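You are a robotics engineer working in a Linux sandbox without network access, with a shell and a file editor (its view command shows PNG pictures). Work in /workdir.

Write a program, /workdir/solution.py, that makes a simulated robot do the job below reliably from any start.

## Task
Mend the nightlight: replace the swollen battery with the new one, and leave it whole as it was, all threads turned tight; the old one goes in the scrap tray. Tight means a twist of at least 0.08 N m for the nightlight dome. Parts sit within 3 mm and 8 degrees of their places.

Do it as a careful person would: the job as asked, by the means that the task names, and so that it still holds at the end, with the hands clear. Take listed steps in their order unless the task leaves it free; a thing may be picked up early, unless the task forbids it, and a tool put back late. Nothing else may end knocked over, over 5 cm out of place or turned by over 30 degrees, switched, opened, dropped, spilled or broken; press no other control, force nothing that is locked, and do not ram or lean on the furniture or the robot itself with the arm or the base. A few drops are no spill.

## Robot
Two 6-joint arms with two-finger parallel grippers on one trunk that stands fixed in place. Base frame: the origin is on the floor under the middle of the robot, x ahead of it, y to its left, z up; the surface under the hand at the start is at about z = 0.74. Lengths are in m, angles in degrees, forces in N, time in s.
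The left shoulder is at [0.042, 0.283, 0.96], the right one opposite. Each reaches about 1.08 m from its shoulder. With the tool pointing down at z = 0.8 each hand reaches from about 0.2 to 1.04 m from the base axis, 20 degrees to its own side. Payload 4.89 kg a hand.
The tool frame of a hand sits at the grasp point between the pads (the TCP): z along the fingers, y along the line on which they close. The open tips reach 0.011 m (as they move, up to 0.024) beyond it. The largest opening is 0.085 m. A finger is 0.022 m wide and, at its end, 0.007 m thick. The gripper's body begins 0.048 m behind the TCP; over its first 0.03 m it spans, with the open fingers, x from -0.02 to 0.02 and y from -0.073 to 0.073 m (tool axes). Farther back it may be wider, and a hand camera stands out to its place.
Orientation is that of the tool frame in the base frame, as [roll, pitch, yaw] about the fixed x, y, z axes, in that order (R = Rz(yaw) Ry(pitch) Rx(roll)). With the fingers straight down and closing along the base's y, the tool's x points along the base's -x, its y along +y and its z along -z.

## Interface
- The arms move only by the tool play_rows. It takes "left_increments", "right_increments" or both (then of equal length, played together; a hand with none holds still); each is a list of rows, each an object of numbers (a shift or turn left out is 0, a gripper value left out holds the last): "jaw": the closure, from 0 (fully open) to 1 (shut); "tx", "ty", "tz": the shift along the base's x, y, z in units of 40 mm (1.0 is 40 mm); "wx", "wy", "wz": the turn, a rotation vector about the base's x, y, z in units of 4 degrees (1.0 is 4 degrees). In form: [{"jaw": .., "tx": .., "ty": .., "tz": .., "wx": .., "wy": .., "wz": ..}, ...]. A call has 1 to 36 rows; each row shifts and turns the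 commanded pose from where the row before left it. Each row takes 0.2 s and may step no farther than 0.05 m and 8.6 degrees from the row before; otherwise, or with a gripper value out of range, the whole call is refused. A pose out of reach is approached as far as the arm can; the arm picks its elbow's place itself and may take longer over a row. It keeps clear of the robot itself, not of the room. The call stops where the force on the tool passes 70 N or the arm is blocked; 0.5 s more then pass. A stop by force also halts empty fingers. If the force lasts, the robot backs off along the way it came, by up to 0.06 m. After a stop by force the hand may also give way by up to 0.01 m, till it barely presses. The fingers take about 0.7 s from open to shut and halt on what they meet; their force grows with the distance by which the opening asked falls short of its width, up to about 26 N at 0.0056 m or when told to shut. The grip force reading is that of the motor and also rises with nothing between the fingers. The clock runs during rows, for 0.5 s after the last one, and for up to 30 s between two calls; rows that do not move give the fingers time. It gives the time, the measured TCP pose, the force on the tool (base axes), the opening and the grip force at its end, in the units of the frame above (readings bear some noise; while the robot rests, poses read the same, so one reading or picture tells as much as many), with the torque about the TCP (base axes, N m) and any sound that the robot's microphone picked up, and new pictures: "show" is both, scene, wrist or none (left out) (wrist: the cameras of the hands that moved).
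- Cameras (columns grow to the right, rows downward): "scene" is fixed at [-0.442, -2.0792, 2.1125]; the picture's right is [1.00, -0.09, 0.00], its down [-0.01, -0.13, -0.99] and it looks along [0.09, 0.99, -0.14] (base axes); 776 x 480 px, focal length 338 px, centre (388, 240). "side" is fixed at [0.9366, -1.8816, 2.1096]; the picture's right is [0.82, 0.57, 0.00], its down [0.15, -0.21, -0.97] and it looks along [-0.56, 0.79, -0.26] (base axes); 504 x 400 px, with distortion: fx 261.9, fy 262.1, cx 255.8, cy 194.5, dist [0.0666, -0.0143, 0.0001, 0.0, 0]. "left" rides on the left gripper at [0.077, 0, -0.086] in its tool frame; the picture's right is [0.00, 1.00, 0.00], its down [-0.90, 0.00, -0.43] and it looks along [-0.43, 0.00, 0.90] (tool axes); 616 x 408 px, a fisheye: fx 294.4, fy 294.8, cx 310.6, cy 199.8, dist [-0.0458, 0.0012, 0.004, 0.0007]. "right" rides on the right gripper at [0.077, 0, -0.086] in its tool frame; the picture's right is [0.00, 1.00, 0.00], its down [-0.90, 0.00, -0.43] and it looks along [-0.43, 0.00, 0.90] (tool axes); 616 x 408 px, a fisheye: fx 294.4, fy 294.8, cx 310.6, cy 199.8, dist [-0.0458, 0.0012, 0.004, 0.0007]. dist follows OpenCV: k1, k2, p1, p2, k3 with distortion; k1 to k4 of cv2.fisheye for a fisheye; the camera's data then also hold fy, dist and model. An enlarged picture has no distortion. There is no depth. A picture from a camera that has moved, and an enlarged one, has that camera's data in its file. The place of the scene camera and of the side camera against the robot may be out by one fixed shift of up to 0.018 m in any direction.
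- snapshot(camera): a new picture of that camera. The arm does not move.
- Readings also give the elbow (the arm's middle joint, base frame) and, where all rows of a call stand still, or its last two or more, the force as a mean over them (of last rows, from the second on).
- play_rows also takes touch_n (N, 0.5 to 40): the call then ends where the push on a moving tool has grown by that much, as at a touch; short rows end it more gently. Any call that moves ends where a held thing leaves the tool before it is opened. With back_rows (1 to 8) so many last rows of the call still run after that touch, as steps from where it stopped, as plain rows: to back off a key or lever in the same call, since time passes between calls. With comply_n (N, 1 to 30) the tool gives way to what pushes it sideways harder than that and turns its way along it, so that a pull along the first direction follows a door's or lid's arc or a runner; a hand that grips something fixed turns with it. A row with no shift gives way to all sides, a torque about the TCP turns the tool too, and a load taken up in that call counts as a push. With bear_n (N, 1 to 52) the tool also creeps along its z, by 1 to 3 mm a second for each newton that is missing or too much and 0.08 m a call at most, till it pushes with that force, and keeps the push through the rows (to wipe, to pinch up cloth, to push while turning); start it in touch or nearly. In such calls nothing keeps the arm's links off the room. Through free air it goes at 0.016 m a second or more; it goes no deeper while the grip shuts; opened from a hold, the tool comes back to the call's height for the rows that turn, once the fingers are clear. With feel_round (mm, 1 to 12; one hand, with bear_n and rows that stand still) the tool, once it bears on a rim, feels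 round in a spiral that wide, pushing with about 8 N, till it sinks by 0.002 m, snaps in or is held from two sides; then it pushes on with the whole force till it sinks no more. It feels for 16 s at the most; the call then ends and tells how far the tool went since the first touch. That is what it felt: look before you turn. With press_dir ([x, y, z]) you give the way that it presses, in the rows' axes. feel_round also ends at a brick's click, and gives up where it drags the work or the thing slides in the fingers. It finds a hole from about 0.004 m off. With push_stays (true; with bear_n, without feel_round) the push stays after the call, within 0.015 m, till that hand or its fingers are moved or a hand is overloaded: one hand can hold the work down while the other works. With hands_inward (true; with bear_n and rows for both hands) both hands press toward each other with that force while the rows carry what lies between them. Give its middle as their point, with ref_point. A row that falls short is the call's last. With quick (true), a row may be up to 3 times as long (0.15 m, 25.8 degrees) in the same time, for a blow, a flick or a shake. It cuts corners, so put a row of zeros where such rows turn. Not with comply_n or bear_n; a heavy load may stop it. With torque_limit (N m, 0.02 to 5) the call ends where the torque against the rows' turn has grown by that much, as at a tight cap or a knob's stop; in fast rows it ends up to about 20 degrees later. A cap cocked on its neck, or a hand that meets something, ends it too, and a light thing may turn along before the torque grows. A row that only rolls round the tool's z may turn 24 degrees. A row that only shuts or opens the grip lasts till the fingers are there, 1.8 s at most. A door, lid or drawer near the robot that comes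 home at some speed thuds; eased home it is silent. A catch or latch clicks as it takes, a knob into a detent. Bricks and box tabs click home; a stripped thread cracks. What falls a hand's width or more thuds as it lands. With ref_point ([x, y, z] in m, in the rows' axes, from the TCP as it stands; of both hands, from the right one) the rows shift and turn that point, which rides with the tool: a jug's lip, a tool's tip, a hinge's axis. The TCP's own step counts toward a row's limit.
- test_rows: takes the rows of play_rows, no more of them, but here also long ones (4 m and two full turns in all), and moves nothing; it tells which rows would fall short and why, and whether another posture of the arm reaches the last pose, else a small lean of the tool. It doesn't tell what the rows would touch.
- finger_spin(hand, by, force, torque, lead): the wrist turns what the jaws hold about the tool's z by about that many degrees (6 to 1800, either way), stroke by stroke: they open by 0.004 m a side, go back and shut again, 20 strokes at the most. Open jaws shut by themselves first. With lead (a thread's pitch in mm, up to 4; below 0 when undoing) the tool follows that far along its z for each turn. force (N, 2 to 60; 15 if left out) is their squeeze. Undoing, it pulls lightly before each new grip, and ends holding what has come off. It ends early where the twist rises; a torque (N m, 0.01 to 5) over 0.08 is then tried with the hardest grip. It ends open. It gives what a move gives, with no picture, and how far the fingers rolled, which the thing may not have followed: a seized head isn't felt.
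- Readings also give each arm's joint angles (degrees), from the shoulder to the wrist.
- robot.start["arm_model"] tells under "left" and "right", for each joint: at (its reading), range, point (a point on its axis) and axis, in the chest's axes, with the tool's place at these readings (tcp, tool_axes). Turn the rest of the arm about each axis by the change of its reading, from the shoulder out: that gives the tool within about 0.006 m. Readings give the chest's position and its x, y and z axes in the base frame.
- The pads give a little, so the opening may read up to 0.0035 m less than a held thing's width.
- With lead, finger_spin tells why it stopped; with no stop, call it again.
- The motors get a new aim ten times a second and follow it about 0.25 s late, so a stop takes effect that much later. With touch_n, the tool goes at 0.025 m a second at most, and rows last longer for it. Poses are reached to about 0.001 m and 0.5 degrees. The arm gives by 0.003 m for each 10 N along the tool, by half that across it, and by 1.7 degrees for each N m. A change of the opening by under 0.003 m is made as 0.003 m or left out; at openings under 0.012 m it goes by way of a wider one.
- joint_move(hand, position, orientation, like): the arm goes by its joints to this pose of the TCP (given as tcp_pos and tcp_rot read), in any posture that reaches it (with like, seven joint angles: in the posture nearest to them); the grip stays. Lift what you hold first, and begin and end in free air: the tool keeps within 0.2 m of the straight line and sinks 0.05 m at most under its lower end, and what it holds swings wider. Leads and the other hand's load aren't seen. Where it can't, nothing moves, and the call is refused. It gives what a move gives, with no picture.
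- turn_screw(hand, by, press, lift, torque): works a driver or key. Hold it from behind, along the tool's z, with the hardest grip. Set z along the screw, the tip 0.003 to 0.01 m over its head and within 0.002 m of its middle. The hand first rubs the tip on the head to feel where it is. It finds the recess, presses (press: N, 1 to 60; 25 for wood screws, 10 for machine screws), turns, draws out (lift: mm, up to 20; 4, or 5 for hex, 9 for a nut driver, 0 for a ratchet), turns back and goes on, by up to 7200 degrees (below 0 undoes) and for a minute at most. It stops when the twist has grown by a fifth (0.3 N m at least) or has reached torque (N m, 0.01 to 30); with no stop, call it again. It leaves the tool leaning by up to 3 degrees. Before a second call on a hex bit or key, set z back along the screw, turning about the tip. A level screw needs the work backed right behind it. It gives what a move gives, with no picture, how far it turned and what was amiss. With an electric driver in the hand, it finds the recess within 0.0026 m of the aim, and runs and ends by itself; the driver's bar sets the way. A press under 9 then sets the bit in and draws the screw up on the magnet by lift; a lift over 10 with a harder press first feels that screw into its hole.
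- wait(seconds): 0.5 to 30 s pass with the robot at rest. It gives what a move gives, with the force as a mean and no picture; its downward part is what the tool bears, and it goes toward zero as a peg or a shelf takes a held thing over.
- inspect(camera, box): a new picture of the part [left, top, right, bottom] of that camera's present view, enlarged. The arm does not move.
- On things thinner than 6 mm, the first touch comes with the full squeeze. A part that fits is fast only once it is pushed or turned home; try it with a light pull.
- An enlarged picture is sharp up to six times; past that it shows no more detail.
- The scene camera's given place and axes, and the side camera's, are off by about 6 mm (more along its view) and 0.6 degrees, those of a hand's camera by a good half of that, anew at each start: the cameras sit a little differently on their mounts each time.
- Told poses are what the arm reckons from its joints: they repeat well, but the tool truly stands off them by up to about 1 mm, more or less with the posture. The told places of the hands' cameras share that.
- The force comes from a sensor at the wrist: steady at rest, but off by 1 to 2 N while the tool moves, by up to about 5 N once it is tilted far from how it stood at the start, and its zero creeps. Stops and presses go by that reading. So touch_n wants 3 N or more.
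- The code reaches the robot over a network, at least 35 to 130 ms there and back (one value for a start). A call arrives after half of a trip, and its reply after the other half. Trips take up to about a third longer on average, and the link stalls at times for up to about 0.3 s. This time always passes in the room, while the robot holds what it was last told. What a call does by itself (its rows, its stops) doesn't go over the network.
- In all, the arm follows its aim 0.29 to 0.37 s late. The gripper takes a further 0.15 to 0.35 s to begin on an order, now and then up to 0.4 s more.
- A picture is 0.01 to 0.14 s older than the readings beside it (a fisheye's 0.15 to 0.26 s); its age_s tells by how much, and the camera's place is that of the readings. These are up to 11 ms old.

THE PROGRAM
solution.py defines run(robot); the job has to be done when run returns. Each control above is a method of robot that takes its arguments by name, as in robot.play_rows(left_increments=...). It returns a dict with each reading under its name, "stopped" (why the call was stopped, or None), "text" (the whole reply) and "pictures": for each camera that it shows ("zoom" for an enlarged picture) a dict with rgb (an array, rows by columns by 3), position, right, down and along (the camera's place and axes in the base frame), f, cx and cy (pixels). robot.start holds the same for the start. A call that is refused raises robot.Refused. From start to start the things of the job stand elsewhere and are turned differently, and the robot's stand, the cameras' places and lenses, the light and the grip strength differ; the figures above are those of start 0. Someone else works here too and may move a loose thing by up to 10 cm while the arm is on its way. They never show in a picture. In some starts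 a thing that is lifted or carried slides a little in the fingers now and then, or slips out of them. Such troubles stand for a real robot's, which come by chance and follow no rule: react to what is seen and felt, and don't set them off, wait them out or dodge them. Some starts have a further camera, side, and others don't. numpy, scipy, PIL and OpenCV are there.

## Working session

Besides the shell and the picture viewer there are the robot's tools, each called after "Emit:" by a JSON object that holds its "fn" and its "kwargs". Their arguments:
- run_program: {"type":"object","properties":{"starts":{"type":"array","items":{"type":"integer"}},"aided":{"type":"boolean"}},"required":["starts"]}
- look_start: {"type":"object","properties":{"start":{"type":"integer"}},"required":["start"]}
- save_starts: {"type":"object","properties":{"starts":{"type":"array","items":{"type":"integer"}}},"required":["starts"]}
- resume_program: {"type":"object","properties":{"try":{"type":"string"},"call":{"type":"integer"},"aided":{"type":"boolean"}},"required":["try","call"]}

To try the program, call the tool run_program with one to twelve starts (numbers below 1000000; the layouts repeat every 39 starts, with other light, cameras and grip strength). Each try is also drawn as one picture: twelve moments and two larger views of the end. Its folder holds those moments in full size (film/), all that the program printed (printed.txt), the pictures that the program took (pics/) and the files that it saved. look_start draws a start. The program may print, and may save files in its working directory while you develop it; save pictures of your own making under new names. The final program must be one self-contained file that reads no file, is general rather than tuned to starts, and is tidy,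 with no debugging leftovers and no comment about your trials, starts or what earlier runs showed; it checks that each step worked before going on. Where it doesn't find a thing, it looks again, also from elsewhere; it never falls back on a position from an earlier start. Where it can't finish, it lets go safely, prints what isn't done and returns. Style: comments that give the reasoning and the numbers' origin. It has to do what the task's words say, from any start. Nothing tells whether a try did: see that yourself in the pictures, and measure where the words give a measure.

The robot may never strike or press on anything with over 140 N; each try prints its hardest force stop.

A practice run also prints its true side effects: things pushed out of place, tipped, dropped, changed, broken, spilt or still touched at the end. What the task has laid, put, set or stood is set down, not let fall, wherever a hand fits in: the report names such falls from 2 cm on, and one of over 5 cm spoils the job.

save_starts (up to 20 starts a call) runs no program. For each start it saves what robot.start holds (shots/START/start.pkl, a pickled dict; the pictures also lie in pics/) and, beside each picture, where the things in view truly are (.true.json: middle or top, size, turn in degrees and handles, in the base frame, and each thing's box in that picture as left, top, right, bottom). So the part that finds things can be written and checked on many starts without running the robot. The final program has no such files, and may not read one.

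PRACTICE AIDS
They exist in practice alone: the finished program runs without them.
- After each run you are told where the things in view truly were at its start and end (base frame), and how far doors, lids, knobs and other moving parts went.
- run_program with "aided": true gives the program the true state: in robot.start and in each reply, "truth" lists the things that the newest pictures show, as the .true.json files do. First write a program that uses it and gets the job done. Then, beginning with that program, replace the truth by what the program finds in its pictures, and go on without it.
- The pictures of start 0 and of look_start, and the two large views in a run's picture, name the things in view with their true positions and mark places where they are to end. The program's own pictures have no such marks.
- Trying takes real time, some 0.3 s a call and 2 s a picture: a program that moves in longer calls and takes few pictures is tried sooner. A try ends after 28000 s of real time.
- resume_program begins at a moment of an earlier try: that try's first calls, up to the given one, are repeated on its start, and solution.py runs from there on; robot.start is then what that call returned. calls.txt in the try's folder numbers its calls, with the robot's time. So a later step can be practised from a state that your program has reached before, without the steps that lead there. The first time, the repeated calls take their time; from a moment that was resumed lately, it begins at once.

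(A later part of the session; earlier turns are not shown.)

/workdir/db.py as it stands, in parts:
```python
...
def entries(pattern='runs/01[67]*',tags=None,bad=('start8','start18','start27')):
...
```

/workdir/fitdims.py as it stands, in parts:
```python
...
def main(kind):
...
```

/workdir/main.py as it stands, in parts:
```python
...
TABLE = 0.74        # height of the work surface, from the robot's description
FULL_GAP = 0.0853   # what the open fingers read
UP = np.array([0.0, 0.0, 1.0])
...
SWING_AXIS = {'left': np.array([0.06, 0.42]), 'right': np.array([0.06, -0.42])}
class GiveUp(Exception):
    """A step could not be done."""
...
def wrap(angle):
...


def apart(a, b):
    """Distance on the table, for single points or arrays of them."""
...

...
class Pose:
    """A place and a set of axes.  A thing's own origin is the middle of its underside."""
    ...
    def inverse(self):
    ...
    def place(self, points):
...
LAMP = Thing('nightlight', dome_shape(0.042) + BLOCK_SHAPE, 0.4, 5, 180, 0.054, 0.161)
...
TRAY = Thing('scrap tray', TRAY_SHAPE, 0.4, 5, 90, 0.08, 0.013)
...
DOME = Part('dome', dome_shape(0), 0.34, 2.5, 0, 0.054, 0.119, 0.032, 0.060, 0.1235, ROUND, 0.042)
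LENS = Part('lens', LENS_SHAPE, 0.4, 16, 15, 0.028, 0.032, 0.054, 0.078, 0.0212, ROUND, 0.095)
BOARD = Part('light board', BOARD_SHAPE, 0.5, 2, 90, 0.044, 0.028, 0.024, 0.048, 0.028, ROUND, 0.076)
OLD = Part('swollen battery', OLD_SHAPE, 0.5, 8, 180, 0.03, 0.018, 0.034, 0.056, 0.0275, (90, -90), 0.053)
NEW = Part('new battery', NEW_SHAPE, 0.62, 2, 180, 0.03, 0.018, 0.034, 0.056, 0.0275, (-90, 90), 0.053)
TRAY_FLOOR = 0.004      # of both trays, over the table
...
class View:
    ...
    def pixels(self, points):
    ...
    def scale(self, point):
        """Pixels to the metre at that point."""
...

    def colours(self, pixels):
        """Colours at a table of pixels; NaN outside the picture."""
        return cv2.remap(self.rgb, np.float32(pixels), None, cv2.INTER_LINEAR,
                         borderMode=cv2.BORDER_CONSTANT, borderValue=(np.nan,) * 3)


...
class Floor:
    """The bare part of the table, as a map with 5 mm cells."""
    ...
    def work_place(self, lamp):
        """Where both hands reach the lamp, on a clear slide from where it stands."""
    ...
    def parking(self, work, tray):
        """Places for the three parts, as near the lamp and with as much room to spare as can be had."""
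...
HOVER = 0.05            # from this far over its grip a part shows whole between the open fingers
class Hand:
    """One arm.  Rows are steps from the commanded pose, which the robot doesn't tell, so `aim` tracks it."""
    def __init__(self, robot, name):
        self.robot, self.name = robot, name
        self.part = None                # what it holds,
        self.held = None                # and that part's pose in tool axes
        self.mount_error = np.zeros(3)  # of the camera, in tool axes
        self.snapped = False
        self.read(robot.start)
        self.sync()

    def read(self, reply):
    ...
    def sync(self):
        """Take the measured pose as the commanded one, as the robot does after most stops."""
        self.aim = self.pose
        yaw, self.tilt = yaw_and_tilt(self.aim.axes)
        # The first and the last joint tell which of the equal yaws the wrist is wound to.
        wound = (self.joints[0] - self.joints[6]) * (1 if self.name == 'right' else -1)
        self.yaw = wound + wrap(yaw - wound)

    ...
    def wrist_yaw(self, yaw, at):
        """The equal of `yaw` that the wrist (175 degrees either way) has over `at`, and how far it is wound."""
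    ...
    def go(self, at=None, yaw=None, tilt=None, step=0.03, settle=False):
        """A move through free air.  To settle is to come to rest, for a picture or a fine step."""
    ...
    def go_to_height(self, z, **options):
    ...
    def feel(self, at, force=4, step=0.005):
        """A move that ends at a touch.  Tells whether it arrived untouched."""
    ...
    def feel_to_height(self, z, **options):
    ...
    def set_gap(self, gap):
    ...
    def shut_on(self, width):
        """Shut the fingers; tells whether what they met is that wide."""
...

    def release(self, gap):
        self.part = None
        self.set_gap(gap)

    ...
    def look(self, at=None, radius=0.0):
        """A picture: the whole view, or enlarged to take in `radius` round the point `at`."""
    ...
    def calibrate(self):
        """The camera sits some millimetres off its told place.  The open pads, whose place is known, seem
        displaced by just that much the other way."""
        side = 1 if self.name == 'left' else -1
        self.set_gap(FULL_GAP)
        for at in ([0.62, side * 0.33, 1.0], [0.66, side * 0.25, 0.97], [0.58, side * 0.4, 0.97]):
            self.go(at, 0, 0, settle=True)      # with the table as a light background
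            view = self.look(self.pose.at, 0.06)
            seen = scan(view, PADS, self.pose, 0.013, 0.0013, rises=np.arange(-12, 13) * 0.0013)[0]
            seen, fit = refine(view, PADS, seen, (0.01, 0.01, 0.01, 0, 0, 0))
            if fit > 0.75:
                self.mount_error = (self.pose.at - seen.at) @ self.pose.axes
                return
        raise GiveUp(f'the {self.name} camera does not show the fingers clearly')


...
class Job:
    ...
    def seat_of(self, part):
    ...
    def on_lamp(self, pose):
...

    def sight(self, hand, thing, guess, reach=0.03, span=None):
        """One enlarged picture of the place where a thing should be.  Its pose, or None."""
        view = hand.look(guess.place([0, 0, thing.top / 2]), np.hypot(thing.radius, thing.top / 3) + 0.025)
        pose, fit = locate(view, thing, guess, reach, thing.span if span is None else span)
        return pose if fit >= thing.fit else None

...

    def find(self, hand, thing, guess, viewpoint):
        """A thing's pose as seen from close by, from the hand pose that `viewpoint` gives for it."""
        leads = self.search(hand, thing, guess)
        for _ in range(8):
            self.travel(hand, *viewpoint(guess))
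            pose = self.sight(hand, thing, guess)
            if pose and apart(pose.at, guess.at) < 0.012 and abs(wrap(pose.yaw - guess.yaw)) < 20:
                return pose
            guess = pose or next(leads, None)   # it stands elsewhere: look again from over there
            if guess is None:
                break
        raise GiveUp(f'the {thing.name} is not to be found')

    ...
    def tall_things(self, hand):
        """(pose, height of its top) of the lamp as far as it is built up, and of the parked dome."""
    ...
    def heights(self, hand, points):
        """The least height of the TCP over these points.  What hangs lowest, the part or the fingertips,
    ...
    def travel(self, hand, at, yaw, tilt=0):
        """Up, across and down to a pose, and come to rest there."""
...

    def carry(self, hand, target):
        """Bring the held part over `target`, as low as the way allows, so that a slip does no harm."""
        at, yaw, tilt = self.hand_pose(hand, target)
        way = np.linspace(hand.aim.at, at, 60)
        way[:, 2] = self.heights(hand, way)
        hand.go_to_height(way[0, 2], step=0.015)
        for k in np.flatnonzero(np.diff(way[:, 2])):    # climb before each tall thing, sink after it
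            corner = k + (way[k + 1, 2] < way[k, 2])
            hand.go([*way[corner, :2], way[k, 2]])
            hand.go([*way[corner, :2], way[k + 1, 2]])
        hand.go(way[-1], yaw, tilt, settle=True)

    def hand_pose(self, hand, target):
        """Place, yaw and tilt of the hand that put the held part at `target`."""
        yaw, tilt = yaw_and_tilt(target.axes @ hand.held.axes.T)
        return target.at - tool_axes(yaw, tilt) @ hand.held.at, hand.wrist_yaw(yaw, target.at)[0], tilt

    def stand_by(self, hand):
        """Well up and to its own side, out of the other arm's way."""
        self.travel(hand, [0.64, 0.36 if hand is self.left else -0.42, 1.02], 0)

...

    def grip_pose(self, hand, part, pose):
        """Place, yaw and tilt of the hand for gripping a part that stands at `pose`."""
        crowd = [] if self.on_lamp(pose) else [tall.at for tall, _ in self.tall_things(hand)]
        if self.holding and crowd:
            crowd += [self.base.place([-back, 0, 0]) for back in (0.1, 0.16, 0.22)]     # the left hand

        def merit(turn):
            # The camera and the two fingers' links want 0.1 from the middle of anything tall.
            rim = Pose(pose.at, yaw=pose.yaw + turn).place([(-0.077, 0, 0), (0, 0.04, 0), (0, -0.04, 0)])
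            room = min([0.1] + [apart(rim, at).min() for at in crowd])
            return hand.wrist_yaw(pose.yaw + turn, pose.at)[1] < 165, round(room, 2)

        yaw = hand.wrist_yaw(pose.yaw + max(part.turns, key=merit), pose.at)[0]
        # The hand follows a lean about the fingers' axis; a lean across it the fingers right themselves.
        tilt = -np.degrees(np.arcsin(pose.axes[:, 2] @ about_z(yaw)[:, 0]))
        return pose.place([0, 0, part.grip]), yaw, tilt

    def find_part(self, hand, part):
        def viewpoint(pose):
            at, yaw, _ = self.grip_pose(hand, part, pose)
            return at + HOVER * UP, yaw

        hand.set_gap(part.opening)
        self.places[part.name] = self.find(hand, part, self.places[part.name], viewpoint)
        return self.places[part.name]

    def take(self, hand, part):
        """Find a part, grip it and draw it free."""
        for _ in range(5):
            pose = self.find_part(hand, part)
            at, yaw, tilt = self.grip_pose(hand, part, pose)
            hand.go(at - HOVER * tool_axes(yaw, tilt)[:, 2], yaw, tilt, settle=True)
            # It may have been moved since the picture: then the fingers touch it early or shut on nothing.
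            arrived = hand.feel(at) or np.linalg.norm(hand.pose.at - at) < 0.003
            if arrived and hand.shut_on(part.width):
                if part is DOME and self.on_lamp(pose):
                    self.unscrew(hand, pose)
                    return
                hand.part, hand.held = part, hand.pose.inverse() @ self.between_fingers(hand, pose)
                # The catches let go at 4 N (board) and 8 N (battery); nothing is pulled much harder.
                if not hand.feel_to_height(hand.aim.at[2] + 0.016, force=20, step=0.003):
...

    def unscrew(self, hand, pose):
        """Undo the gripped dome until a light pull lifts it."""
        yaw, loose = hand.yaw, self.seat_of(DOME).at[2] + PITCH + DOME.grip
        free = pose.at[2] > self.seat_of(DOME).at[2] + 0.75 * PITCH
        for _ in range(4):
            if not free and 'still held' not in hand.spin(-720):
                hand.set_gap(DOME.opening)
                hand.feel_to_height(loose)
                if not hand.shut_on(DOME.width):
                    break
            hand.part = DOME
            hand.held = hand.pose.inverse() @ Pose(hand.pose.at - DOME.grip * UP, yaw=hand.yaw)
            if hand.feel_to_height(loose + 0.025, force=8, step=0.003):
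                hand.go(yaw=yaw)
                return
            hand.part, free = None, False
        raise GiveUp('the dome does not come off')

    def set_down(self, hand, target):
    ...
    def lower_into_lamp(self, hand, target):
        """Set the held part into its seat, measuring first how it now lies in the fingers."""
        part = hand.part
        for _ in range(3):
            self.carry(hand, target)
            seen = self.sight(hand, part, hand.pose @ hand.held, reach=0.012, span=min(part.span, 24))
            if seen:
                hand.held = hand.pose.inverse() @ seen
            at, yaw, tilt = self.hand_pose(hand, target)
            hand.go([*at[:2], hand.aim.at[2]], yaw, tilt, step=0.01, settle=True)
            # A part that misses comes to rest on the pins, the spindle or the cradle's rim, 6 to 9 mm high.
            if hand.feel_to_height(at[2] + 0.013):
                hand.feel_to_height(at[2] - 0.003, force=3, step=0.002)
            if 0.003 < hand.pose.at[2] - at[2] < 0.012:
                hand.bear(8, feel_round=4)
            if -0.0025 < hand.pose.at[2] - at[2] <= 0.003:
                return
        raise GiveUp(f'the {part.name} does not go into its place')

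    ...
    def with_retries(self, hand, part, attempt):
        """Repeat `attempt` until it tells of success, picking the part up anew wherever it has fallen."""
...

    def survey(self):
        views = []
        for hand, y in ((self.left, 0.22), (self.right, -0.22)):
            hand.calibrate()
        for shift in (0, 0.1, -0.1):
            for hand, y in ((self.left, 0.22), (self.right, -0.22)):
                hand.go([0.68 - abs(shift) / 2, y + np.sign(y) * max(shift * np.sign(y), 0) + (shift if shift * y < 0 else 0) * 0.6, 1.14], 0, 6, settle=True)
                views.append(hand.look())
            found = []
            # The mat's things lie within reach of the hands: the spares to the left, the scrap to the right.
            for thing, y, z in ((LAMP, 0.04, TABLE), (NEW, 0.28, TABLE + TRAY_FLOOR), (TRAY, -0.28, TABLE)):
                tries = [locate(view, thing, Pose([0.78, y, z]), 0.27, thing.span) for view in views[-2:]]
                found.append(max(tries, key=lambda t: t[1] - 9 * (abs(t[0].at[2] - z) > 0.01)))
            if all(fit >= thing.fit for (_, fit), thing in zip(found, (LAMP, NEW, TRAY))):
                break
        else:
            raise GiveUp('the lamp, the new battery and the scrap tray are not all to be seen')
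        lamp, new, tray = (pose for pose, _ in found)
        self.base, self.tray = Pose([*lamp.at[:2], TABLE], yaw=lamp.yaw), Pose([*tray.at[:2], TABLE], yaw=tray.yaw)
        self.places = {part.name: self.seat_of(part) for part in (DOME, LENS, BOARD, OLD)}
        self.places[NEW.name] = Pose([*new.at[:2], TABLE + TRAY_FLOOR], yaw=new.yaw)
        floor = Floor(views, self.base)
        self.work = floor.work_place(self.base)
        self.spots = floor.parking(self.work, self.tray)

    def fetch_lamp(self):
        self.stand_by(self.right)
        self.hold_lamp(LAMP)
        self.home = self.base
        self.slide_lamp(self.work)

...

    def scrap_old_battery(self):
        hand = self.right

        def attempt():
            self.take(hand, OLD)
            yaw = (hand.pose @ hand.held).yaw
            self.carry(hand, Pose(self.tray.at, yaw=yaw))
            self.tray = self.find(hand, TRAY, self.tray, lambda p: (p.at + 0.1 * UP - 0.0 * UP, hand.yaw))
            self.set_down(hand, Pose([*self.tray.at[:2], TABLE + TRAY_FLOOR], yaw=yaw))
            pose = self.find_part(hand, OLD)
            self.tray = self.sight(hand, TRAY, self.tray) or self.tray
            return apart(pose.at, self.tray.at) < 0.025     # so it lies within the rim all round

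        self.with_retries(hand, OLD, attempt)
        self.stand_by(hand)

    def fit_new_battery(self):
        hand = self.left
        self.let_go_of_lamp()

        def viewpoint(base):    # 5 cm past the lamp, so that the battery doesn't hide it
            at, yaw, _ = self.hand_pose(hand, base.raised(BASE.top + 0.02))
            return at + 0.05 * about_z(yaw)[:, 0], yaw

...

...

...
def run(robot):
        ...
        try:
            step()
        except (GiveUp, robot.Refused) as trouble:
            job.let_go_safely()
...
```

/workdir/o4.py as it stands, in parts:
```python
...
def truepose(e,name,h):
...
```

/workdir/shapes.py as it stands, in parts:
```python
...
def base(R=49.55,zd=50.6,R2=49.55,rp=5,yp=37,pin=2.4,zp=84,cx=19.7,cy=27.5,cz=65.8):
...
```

View /workdir/v/a.png

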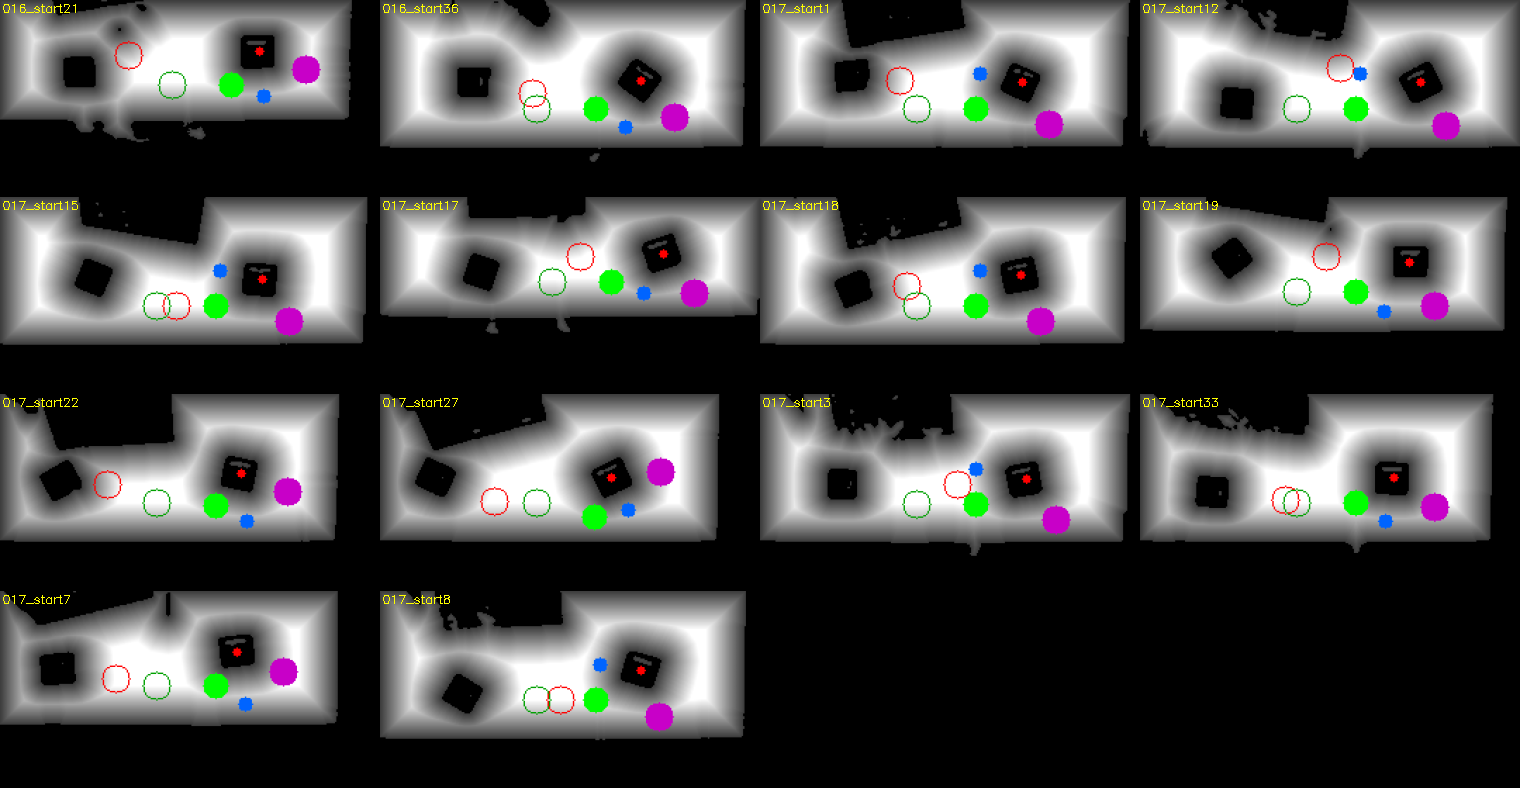

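```bash
cd /workdir && python3 - <<'EOF'
s=open('main.py').read()
def swap(a,b,new):
    global s
    i=s.index(a); j=s.index(b,i); s=s[:i]+new+s[j:]

swap("    def colours(self, pixels):","    def colours(self, pixels):",'''    def hide(self, point, radius):
        """Blank out what stands round that point."""
        middle = np.clip(self.pixels(point), -1e4, 1e4).astype(int).tolist()
        cv2.circle(self.rgb, middle, int(radius * self.scale(point)), (np.nan,) * 3, -1)

''')

swap("    def sight(self, hand","    def find(self, hand",'''    def sight(self, hand, thing, guess, reach=0.03, span=180):
        """One enlarged picture of the place where a thing should be.  Its pose, or None."""
        view = hand.look(guess.place([0, 0, thing.top / 2]), np.hypot(thing.radius, thing.top / 3) + 0.025)
        pose, fit = locate(view, thing, guess, reach, min(span, thing.span))
        return pose if fit >= thing.fit else None

    def search(self, hand, thing, near):
        """Places where a lost thing may be, as seen from high above and from several sides."""
        axis = SWING_AXIS[hand.name]
        for back, aside, z, yaw in ((0.03, 0, 1.0, 0), (0.05, 0.1, 1.0, -60), (0.15, 0.05, 1.08, 0)):
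            way = near.at[:2] + [-back, hand.side * aside] - axis
            self.travel(hand, [*(axis + way * min(1, 0.8 / np.linalg.norm(way))), z], hand.side * yaw)
            view = hand.look()
            if thing is OLD:    # from afar the new battery would pass for it
                view.hide(self.places[NEW.name].at, 0.04)
            tries = [locate(view, thing, Pose([*near.at[:2], TABLE], yaw=near.yaw), 0.24, thing.span)]
            if isinstance(thing, Part):
                tries.append(locate(view, thing, self.seat_of(thing), 0.03, thing.span))
            for pose, fit in sorted(tries, key=lambda found: -found[1]):
                if fit >= thing.fit:
                    yield pose

''')

swap("    def carry(self, hand","    def hand_pose(",'''    def carry(self, hand, target):
        """Bring the held part over `target`, as low as the way allows, so that a slip does no harm."""
        at, yaw, tilt = self.hand_pose(hand, target)
        way = np.linspace([*hand.aim.at, hand.yaw], [*at, yaw], 60)
        way[:, 2] = self.heights(hand, way)
        hand.go_to_height(way[0, 2], step=0.015)
        for k in np.flatnonzero(np.diff(way[:, 2])):    # climb before each tall thing, sink after it
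            corner = way[k + (way[k + 1, 2] < way[k, 2])]
            hand.go([*corner[:2], way[k, 2]], corner[3])
            hand.go_to_height(way[k + 1, 2])
        hand.go(way[-1, :3], yaw, tilt, settle=True)

''')
s=s.replace("self.travel(hand, [0.64, 0.36 if hand is self.left else -0.42, 1.02], 0)","self.travel(hand, [0.64, hand.side * 0.42, 1.02], 0)")
s=s.replace("""        self.robot, self.name = robot, name
        self.part = None ""","""        self.robot, self.name = robot, name
        self.side = 1 if name == 'left' else -1
        self.part = None """)
s=s.replace("wound = (self.joints[0] - self.joints[6]) * (1 if self.name == 'right' else -1)","wound = (self.joints[6] - self.joints[0]) * self.side")
swap("        side = 1 if self.name == 'left' else -1\n        self.set_gap(FULL_GAP)","            view = self.look(self.pose.at",'''        self.set_gap(FULL_GAP)
        for x, y in ((0.62, 0.36), (0.66, 0.25), (0.58, 0.45)):
            self.go([x, self.side * y, 1.0], 0, 0, settle=True)     # with the table as a light background
''')

swap("    def grip_pose(self","    def unscrew(self",'''    def grip_pose(self, hand, part, pose):
        """Place and yaw of the hand for gripping a part that stands at `pose`."""
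        crowd = [] if self.on_lamp(pose) else [tall.at for tall, _ in self.tall_things(hand)]
        if self.holding and crowd:
            crowd += [self.base.place([-back, 0, 0]) for back in (0.1, 0.16, 0.22)]     # the left hand

        def merit(turn):
            # The camera and the two fingers' links want 0.1 from the middle of anything tall.
            rim = Pose(pose.at, yaw=pose.yaw + turn).place([(-0.077, 0, 0), (0, 0.04, 0), (0, -0.04, 0)])
            room = min([0.1] + [apart(rim, at).min() for at in crowd if apart(at, pose.at) > 0.04])
            return hand.wrist_yaw(pose.yaw + turn, pose.at)[1] < 165, round(room, 2)

        return pose.place([0, 0, part.grip]), hand.wrist_yaw(pose.yaw + max(part.turns, key=merit), pose.at)[0]

    def find_part(self, hand, part):
        def viewpoint(pose):
            at, yaw = self.grip_pose(hand, part, pose)
            return at + HOVER * UP, yaw

        hand.set_gap(part.opening)
        self.places[part.name] = self.find(hand, part, self.places[part.name], viewpoint)
        return self.places[part.name]

    def grip(self, hand, part):
        """Find a part and shut the fingers on it.  Gives the pose that it was found in."""
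        for _ in range(5):
            pose = self.find_part(hand, part)
            at, yaw = self.grip_pose(hand, part, pose)
            hand.go(at + HOVER * UP, yaw, settle=True)
            # Someone may have moved it since the picture: then the fingers touch it early, or it stands
            # askew between them, or they shut on nothing.
            if hand.feel(at) or hand.pose.at[2] < at[2] + 0.003:
                now = self.sight(hand, part, pose, span=24) or pose
                if apart(now.at, pose.at) < 0.005 and hand.shut_on(part.width):
                    return pose
            hand.set_gap(part.opening)
            hand.go_to_height(at[2] + HOVER)
        raise GiveUp(f'the fingers get no grip on the {part.name}')

    def take(self, hand, part):
        """Grip a part and draw it free."""
        pose = self.grip(hand, part)
        if part is DOME and self.on_lamp(pose):
            self.unscrew(hand, pose)
            return
        hand.take(part, pose.yaw, hand.pose.at[2] - pose.at[2])
        # The catches let go at 4 N (board) and 8 N (battery); nothing is pulled much harder.
        if not hand.feel_to_height(hand.aim.at[2] + 0.016, force=20, step=0.003):
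            raise GiveUp(f'the {part.name} does not come free')

''')
s=s.replace('''            hand.part = DOME
            hand.held = hand.pose.inverse() @ Pose(hand.pose.at - DOME.grip * UP, yaw=hand.yaw)
''','''            hand.take(DOME, hand.yaw, DOME.grip)
''')
s=s.replace('''    def release(self, gap):''','''    def take(self, part, yaw, depth):
        """Note that the shut fingers hold a part, upright, its underside `depth` under the TCP."""
        self.part, self.held = part, self.pose.inverse() @ Pose(self.pose.at - depth * UP, yaw=yaw)

    def release(self, gap):''')
s=s.replace("reach=0.012, span=min(part.span, 24))","reach=0.012, span=24)")

swap("    def survey(self):","    def fetch_lamp(self):",'''    def survey(self):
        """Find the things from high above, and plan where the work is done."""
        hands, views, found = (self.left, self.right), [], {}
        for hand in hands:
            hand.calibrate()
        for x, y in ((0.68, 0.22), (0.62, 0.34), (0.72, 0.15)):
            for hand in hands:
                hand.go([x, hand.side * y, 1.14], 0, 6, settle=True)
                views.append(hand.look())
            # Three overlapping circles cover what the hands reach of the table.  A thing is looked for in
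            # the likeliest first, and the nearer camera has the say.
            for thing, ys, z in ((LAMP, (0, 0.3, -0.3), TABLE), (NEW, (0.3, 0, -0.3), TABLE + TRAY_FLOOR),
                                 (TRAY, (-0.3, 0, 0.3), TABLE)):
                sightings = (locate(view, thing, Pose([0.78, y, z]), 0.27, thing.span) for y in ys
                             for view in (views[-2:] if y >= 0 else views[:-3:-1]))
                found[thing.name] = found.get(thing.name) or next(
                    (Pose([*pose.at[:2], z], yaw=pose.yaw) for pose, fit in sightings
                     if fit >= max(thing.fit, 0.55) and abs(pose.at[2] - z) < 0.012), None)
            if all(found.values()):
                break
        else:
            raise GiveUp('not to be seen: ' + ', '.join(name for name, pose in found.items() if not pose))
        self.base, self.tray = found[LAMP.name], found[TRAY.name]
        self.places = {part.name: self.seat_of(part) for part in (DOME, LENS, BOARD, OLD)}
        self.places[NEW.name] = found[NEW.name]
        floor = Floor(views, self.base)
        self.work = floor.work_place(self.base)
        self.spots = floor.parking(self.work, self.tray)

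''')
swap("    def scrap_old_battery(self):","    def fit_new_battery(self):",'''    def scrap_old_battery(self):
        hand = self.right

        def viewpoint(tray):    # 5 cm past the tray's middle, so that the battery doesn't hide it
            return tray.at + Pose([0, 0, 0.07], yaw=hand.yaw).place([0.05, 0, 0]), hand.yaw

        def attempt():
            self.take(hand, OLD)
            yaw = (hand.pose @ hand.held).yaw
            self.carry(hand, Pose(viewpoint(self.tray)[0], yaw=yaw))
            self.tray = self.find(hand, TRAY, self.tray, viewpoint)
            self.set_down(hand, Pose([*self.tray.at[:2], TABLE + TRAY_FLOOR], yaw=yaw))
            pose = self.find_part(hand, OLD)
            self.tray = self.sight(hand, TRAY, self.tray) or self.find(hand, TRAY, self.tray, viewpoint)
            return apart(pose.at, self.tray.at) < 0.02      # so it lies within the rim all round

        self.with_retries(hand, OLD, attempt)
        self.stand_by(hand)

''')
s=s.replace("except (GiveUp, robot.Refused) as trouble:","except (GiveUp, Dropped, robot.Refused) as trouble:")
open('main.py','w').write(s)
EOF
cat > dev_tail.py <<'EOF'


# ===== development logging =====
import pickle as _pk, time as _tm, traceback as _tb, sys as _sy
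_LOG, _TXT, _N, _TRUTH = [], [], [0], {}
def _say(*a): _TXT.append(' '.join(str(x) for x in a))
def _r(a, k=1000, d=1): return np.round(np.asarray(a, float) * k, d).tolist()
class _Spy:
    def __init__(s, robot): s._r = robot; s.start = robot.start; s.Refused = robot.Refused; s.t = 0
    def __getattr__(s, name):
        f = getattr(s._r, name)
        def call(**k):
            _N[0] += 1
            fr = _sy._getframe(1); st = []
            while fr and fr.f_code.co_name != 'run': st.append(fr.f_code.co_name); fr = fr.f_back
            st = '.'.join(x for x in st[::-1] if x not in ('play', 'move', '<lambda>', 'attempt', 'with_retries', '_run', 'go_to_height', 'feel_to_height'))
            o = f(**k); s.t = o.get('t', s.t)
            _TRUTH.update({t['name']: t for t in o.get('truth', [])})
            if name in ('snapshot', 'inspect'): return o
            h = k.get('hand') or ('left' if 'left_increments' in k else 'right')
            opt = {a: b for a, b in k.items() if 'increments' not in a and a != 'hand'}
            ex = [l[:150] for l in o['text'].split('\n') if l and not l.startswith(('t:', 'left_', 'right_', 'chest', 'head ')) and 'joints allow' not in l]
            ex = [('TOUCH' if 'changed by as much' in l else l) for l in ex]
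            _say(f"{_N[0]} t{o['t']:.0f} {h[0]} {st} {opt or ''} {_r(o[h + '_tcp_pos'])} g{o[h + '_finger_gap'] * 1000:.1f} F{_r(o[h + '_wrist_force'], 1, 0)}", *ex)
            return o
        return call
_locate, _run, _calibrate = locate, run, Hand.calibrate
def locate(view, thing, guess, reach, span):
    pose, fit = _locate(view, thing, guess, reach, span)
    _say(f"   SEE #{len(_LOG)} {thing.name} fit {fit:.2f}{' LOW' if fit < thing.fit else ''} at {_r(pose.at)} yaw {pose.yaw:.1f} lean {pose.lean:.1f} d {_r(pose.at - guess.at) if reach < 0.1 else ''}")
    _LOG.append(dict(thing=thing.name, pic={**view.camera, 'rgb': cv2.imencode('.jpg', view.camera['rgb'][..., ::-1], [1, 95])[1]}, origin=view.origin,
                     guess=(guess.at, guess.axes), pose=(pose.at, pose.axes), fit=fit, reach=reach, span=span, call=_N[0], truth=dict(_TRUTH)))
    return pose, fit
def _cal(s): _calibrate(s); _say('   MOUNT', s.name, _r(s.mount_error))
Hand.calibrate = _cal
def run(robot):
    spy = _Spy(robot)
    try: _run(spy)
    except Exception: print(_tb.format_exc()[-900:])
    finally:
        print('calls', _N[0], 't', spy.t)
        open('log.txt', 'w').write('\n'.join(_TXT) + '\n'); _pk.dump(_LOG, open('log.pkl', 'wb'))
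EOF
cat > mk.sh <<'EOF'
#!/bin/bash
cd /workdir
if [ "$1" = clean ]; then cp main.py solution.py; else cat main.py dev_tail.py > solution.py; fi
python3 -c "import solution" && python3 -m pyflakes main.py 2>/dev/null; wc -l solution.py
EOF
chmod +x mk.sh && ./mk.sh && cat > o9.py <<'EOF'
import numpy as np, main as M, db
from o1 import view
from o4 import truepose
print([round(M.wrap(M.locate(view(e),M.LENS,t,0.03,15)[0].yaw-t.yaw)) for e in db.entries(tags=['lens_on','lens_held']) for t in [truepose(e,'prism lens',0.016)]])
EOF
python3 o9.py
```

```text
1075 solution.py
[0, 0, 0, -10, 0, 0, 0, 0, 0, 0, 0, 1, 0, 0, 0, 28, -1, -13, 0, 0, 0, 1, 0, 0, 0, -1, 0, 0, 0, 0, 0, 0, 0, 0, 0, 0, 0, 1, 0, 0, 0, 0, 0, 1, 0, 0, 0, 0, 0, 0, 0, 0, 0, -1, 0, 1, 1, 0, 0, 0, 0, 0, 0, 0, 0, 6]
```

Emit:
{"fn": "run_program", "kwargs": {"starts": [0], "aided": true}}

```text
start 0: the program ran to its end; ended at 650 s after 334 calls; force stops 0; side effects: none; picture: runs/018_start0/film.png
truly, at the start (base frame, m): nightlight base middle [0.814, -0.039, 0.782], turned -108.0 degrees; prism lens middle [0.824, -0.042, 0.851], turned -108.0 degrees; new battery middle [0.817, 0.286, 0.753], turned -87.0 degrees; light board middle [0.824, -0.042, 0.83], turned -108.0 degrees; nightlight dome middle [0.824, -0.042, 0.842], turned -108.0 degrees; lamp scrap top [0.802, -0.331, 0.744], turned -62.0 degrees; scrap tray middle [0.802, -0.331, 0.746], turned -62.0 degrees; spares tray middle [0.817, 0.286, 0.746], turned -87.0 degrees
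truly, at the end (base frame, m): nightlight base middle [0.693, 0.044, 0.782], turned -99.0 degrees; prism lens middle [0.703, 0.042, 0.851], turned -100.0 degrees; new battery middle [0.703, 0.042, 0.802], turned -99.0 degrees; light board middle [0.703, 0.042, 0.83], turned -100.0 degrees; nightlight dome middle [0.652, -0.425, 0.799], turned -90.0 degrees; swollen battery middle [0.803, -0.332, 0.753], turned -100.0 degrees; lamp scrap top [0.802, -0.331, 0.744], turned -62.0 degrees; scrap tray middle [0.802, -0.331, 0.746], turned -62.0 degrees; spares tray middle [0.817, 0.286, 0.746], turned -87.0 degrees; nightlight leaflet middle [1.023, 0.124, 0.873], turned -89.0 degrees
Stopped: the dome does not go into its place. Not done: screw the dome on tight; slide the lamp back.
calls 334 t 650.4
```

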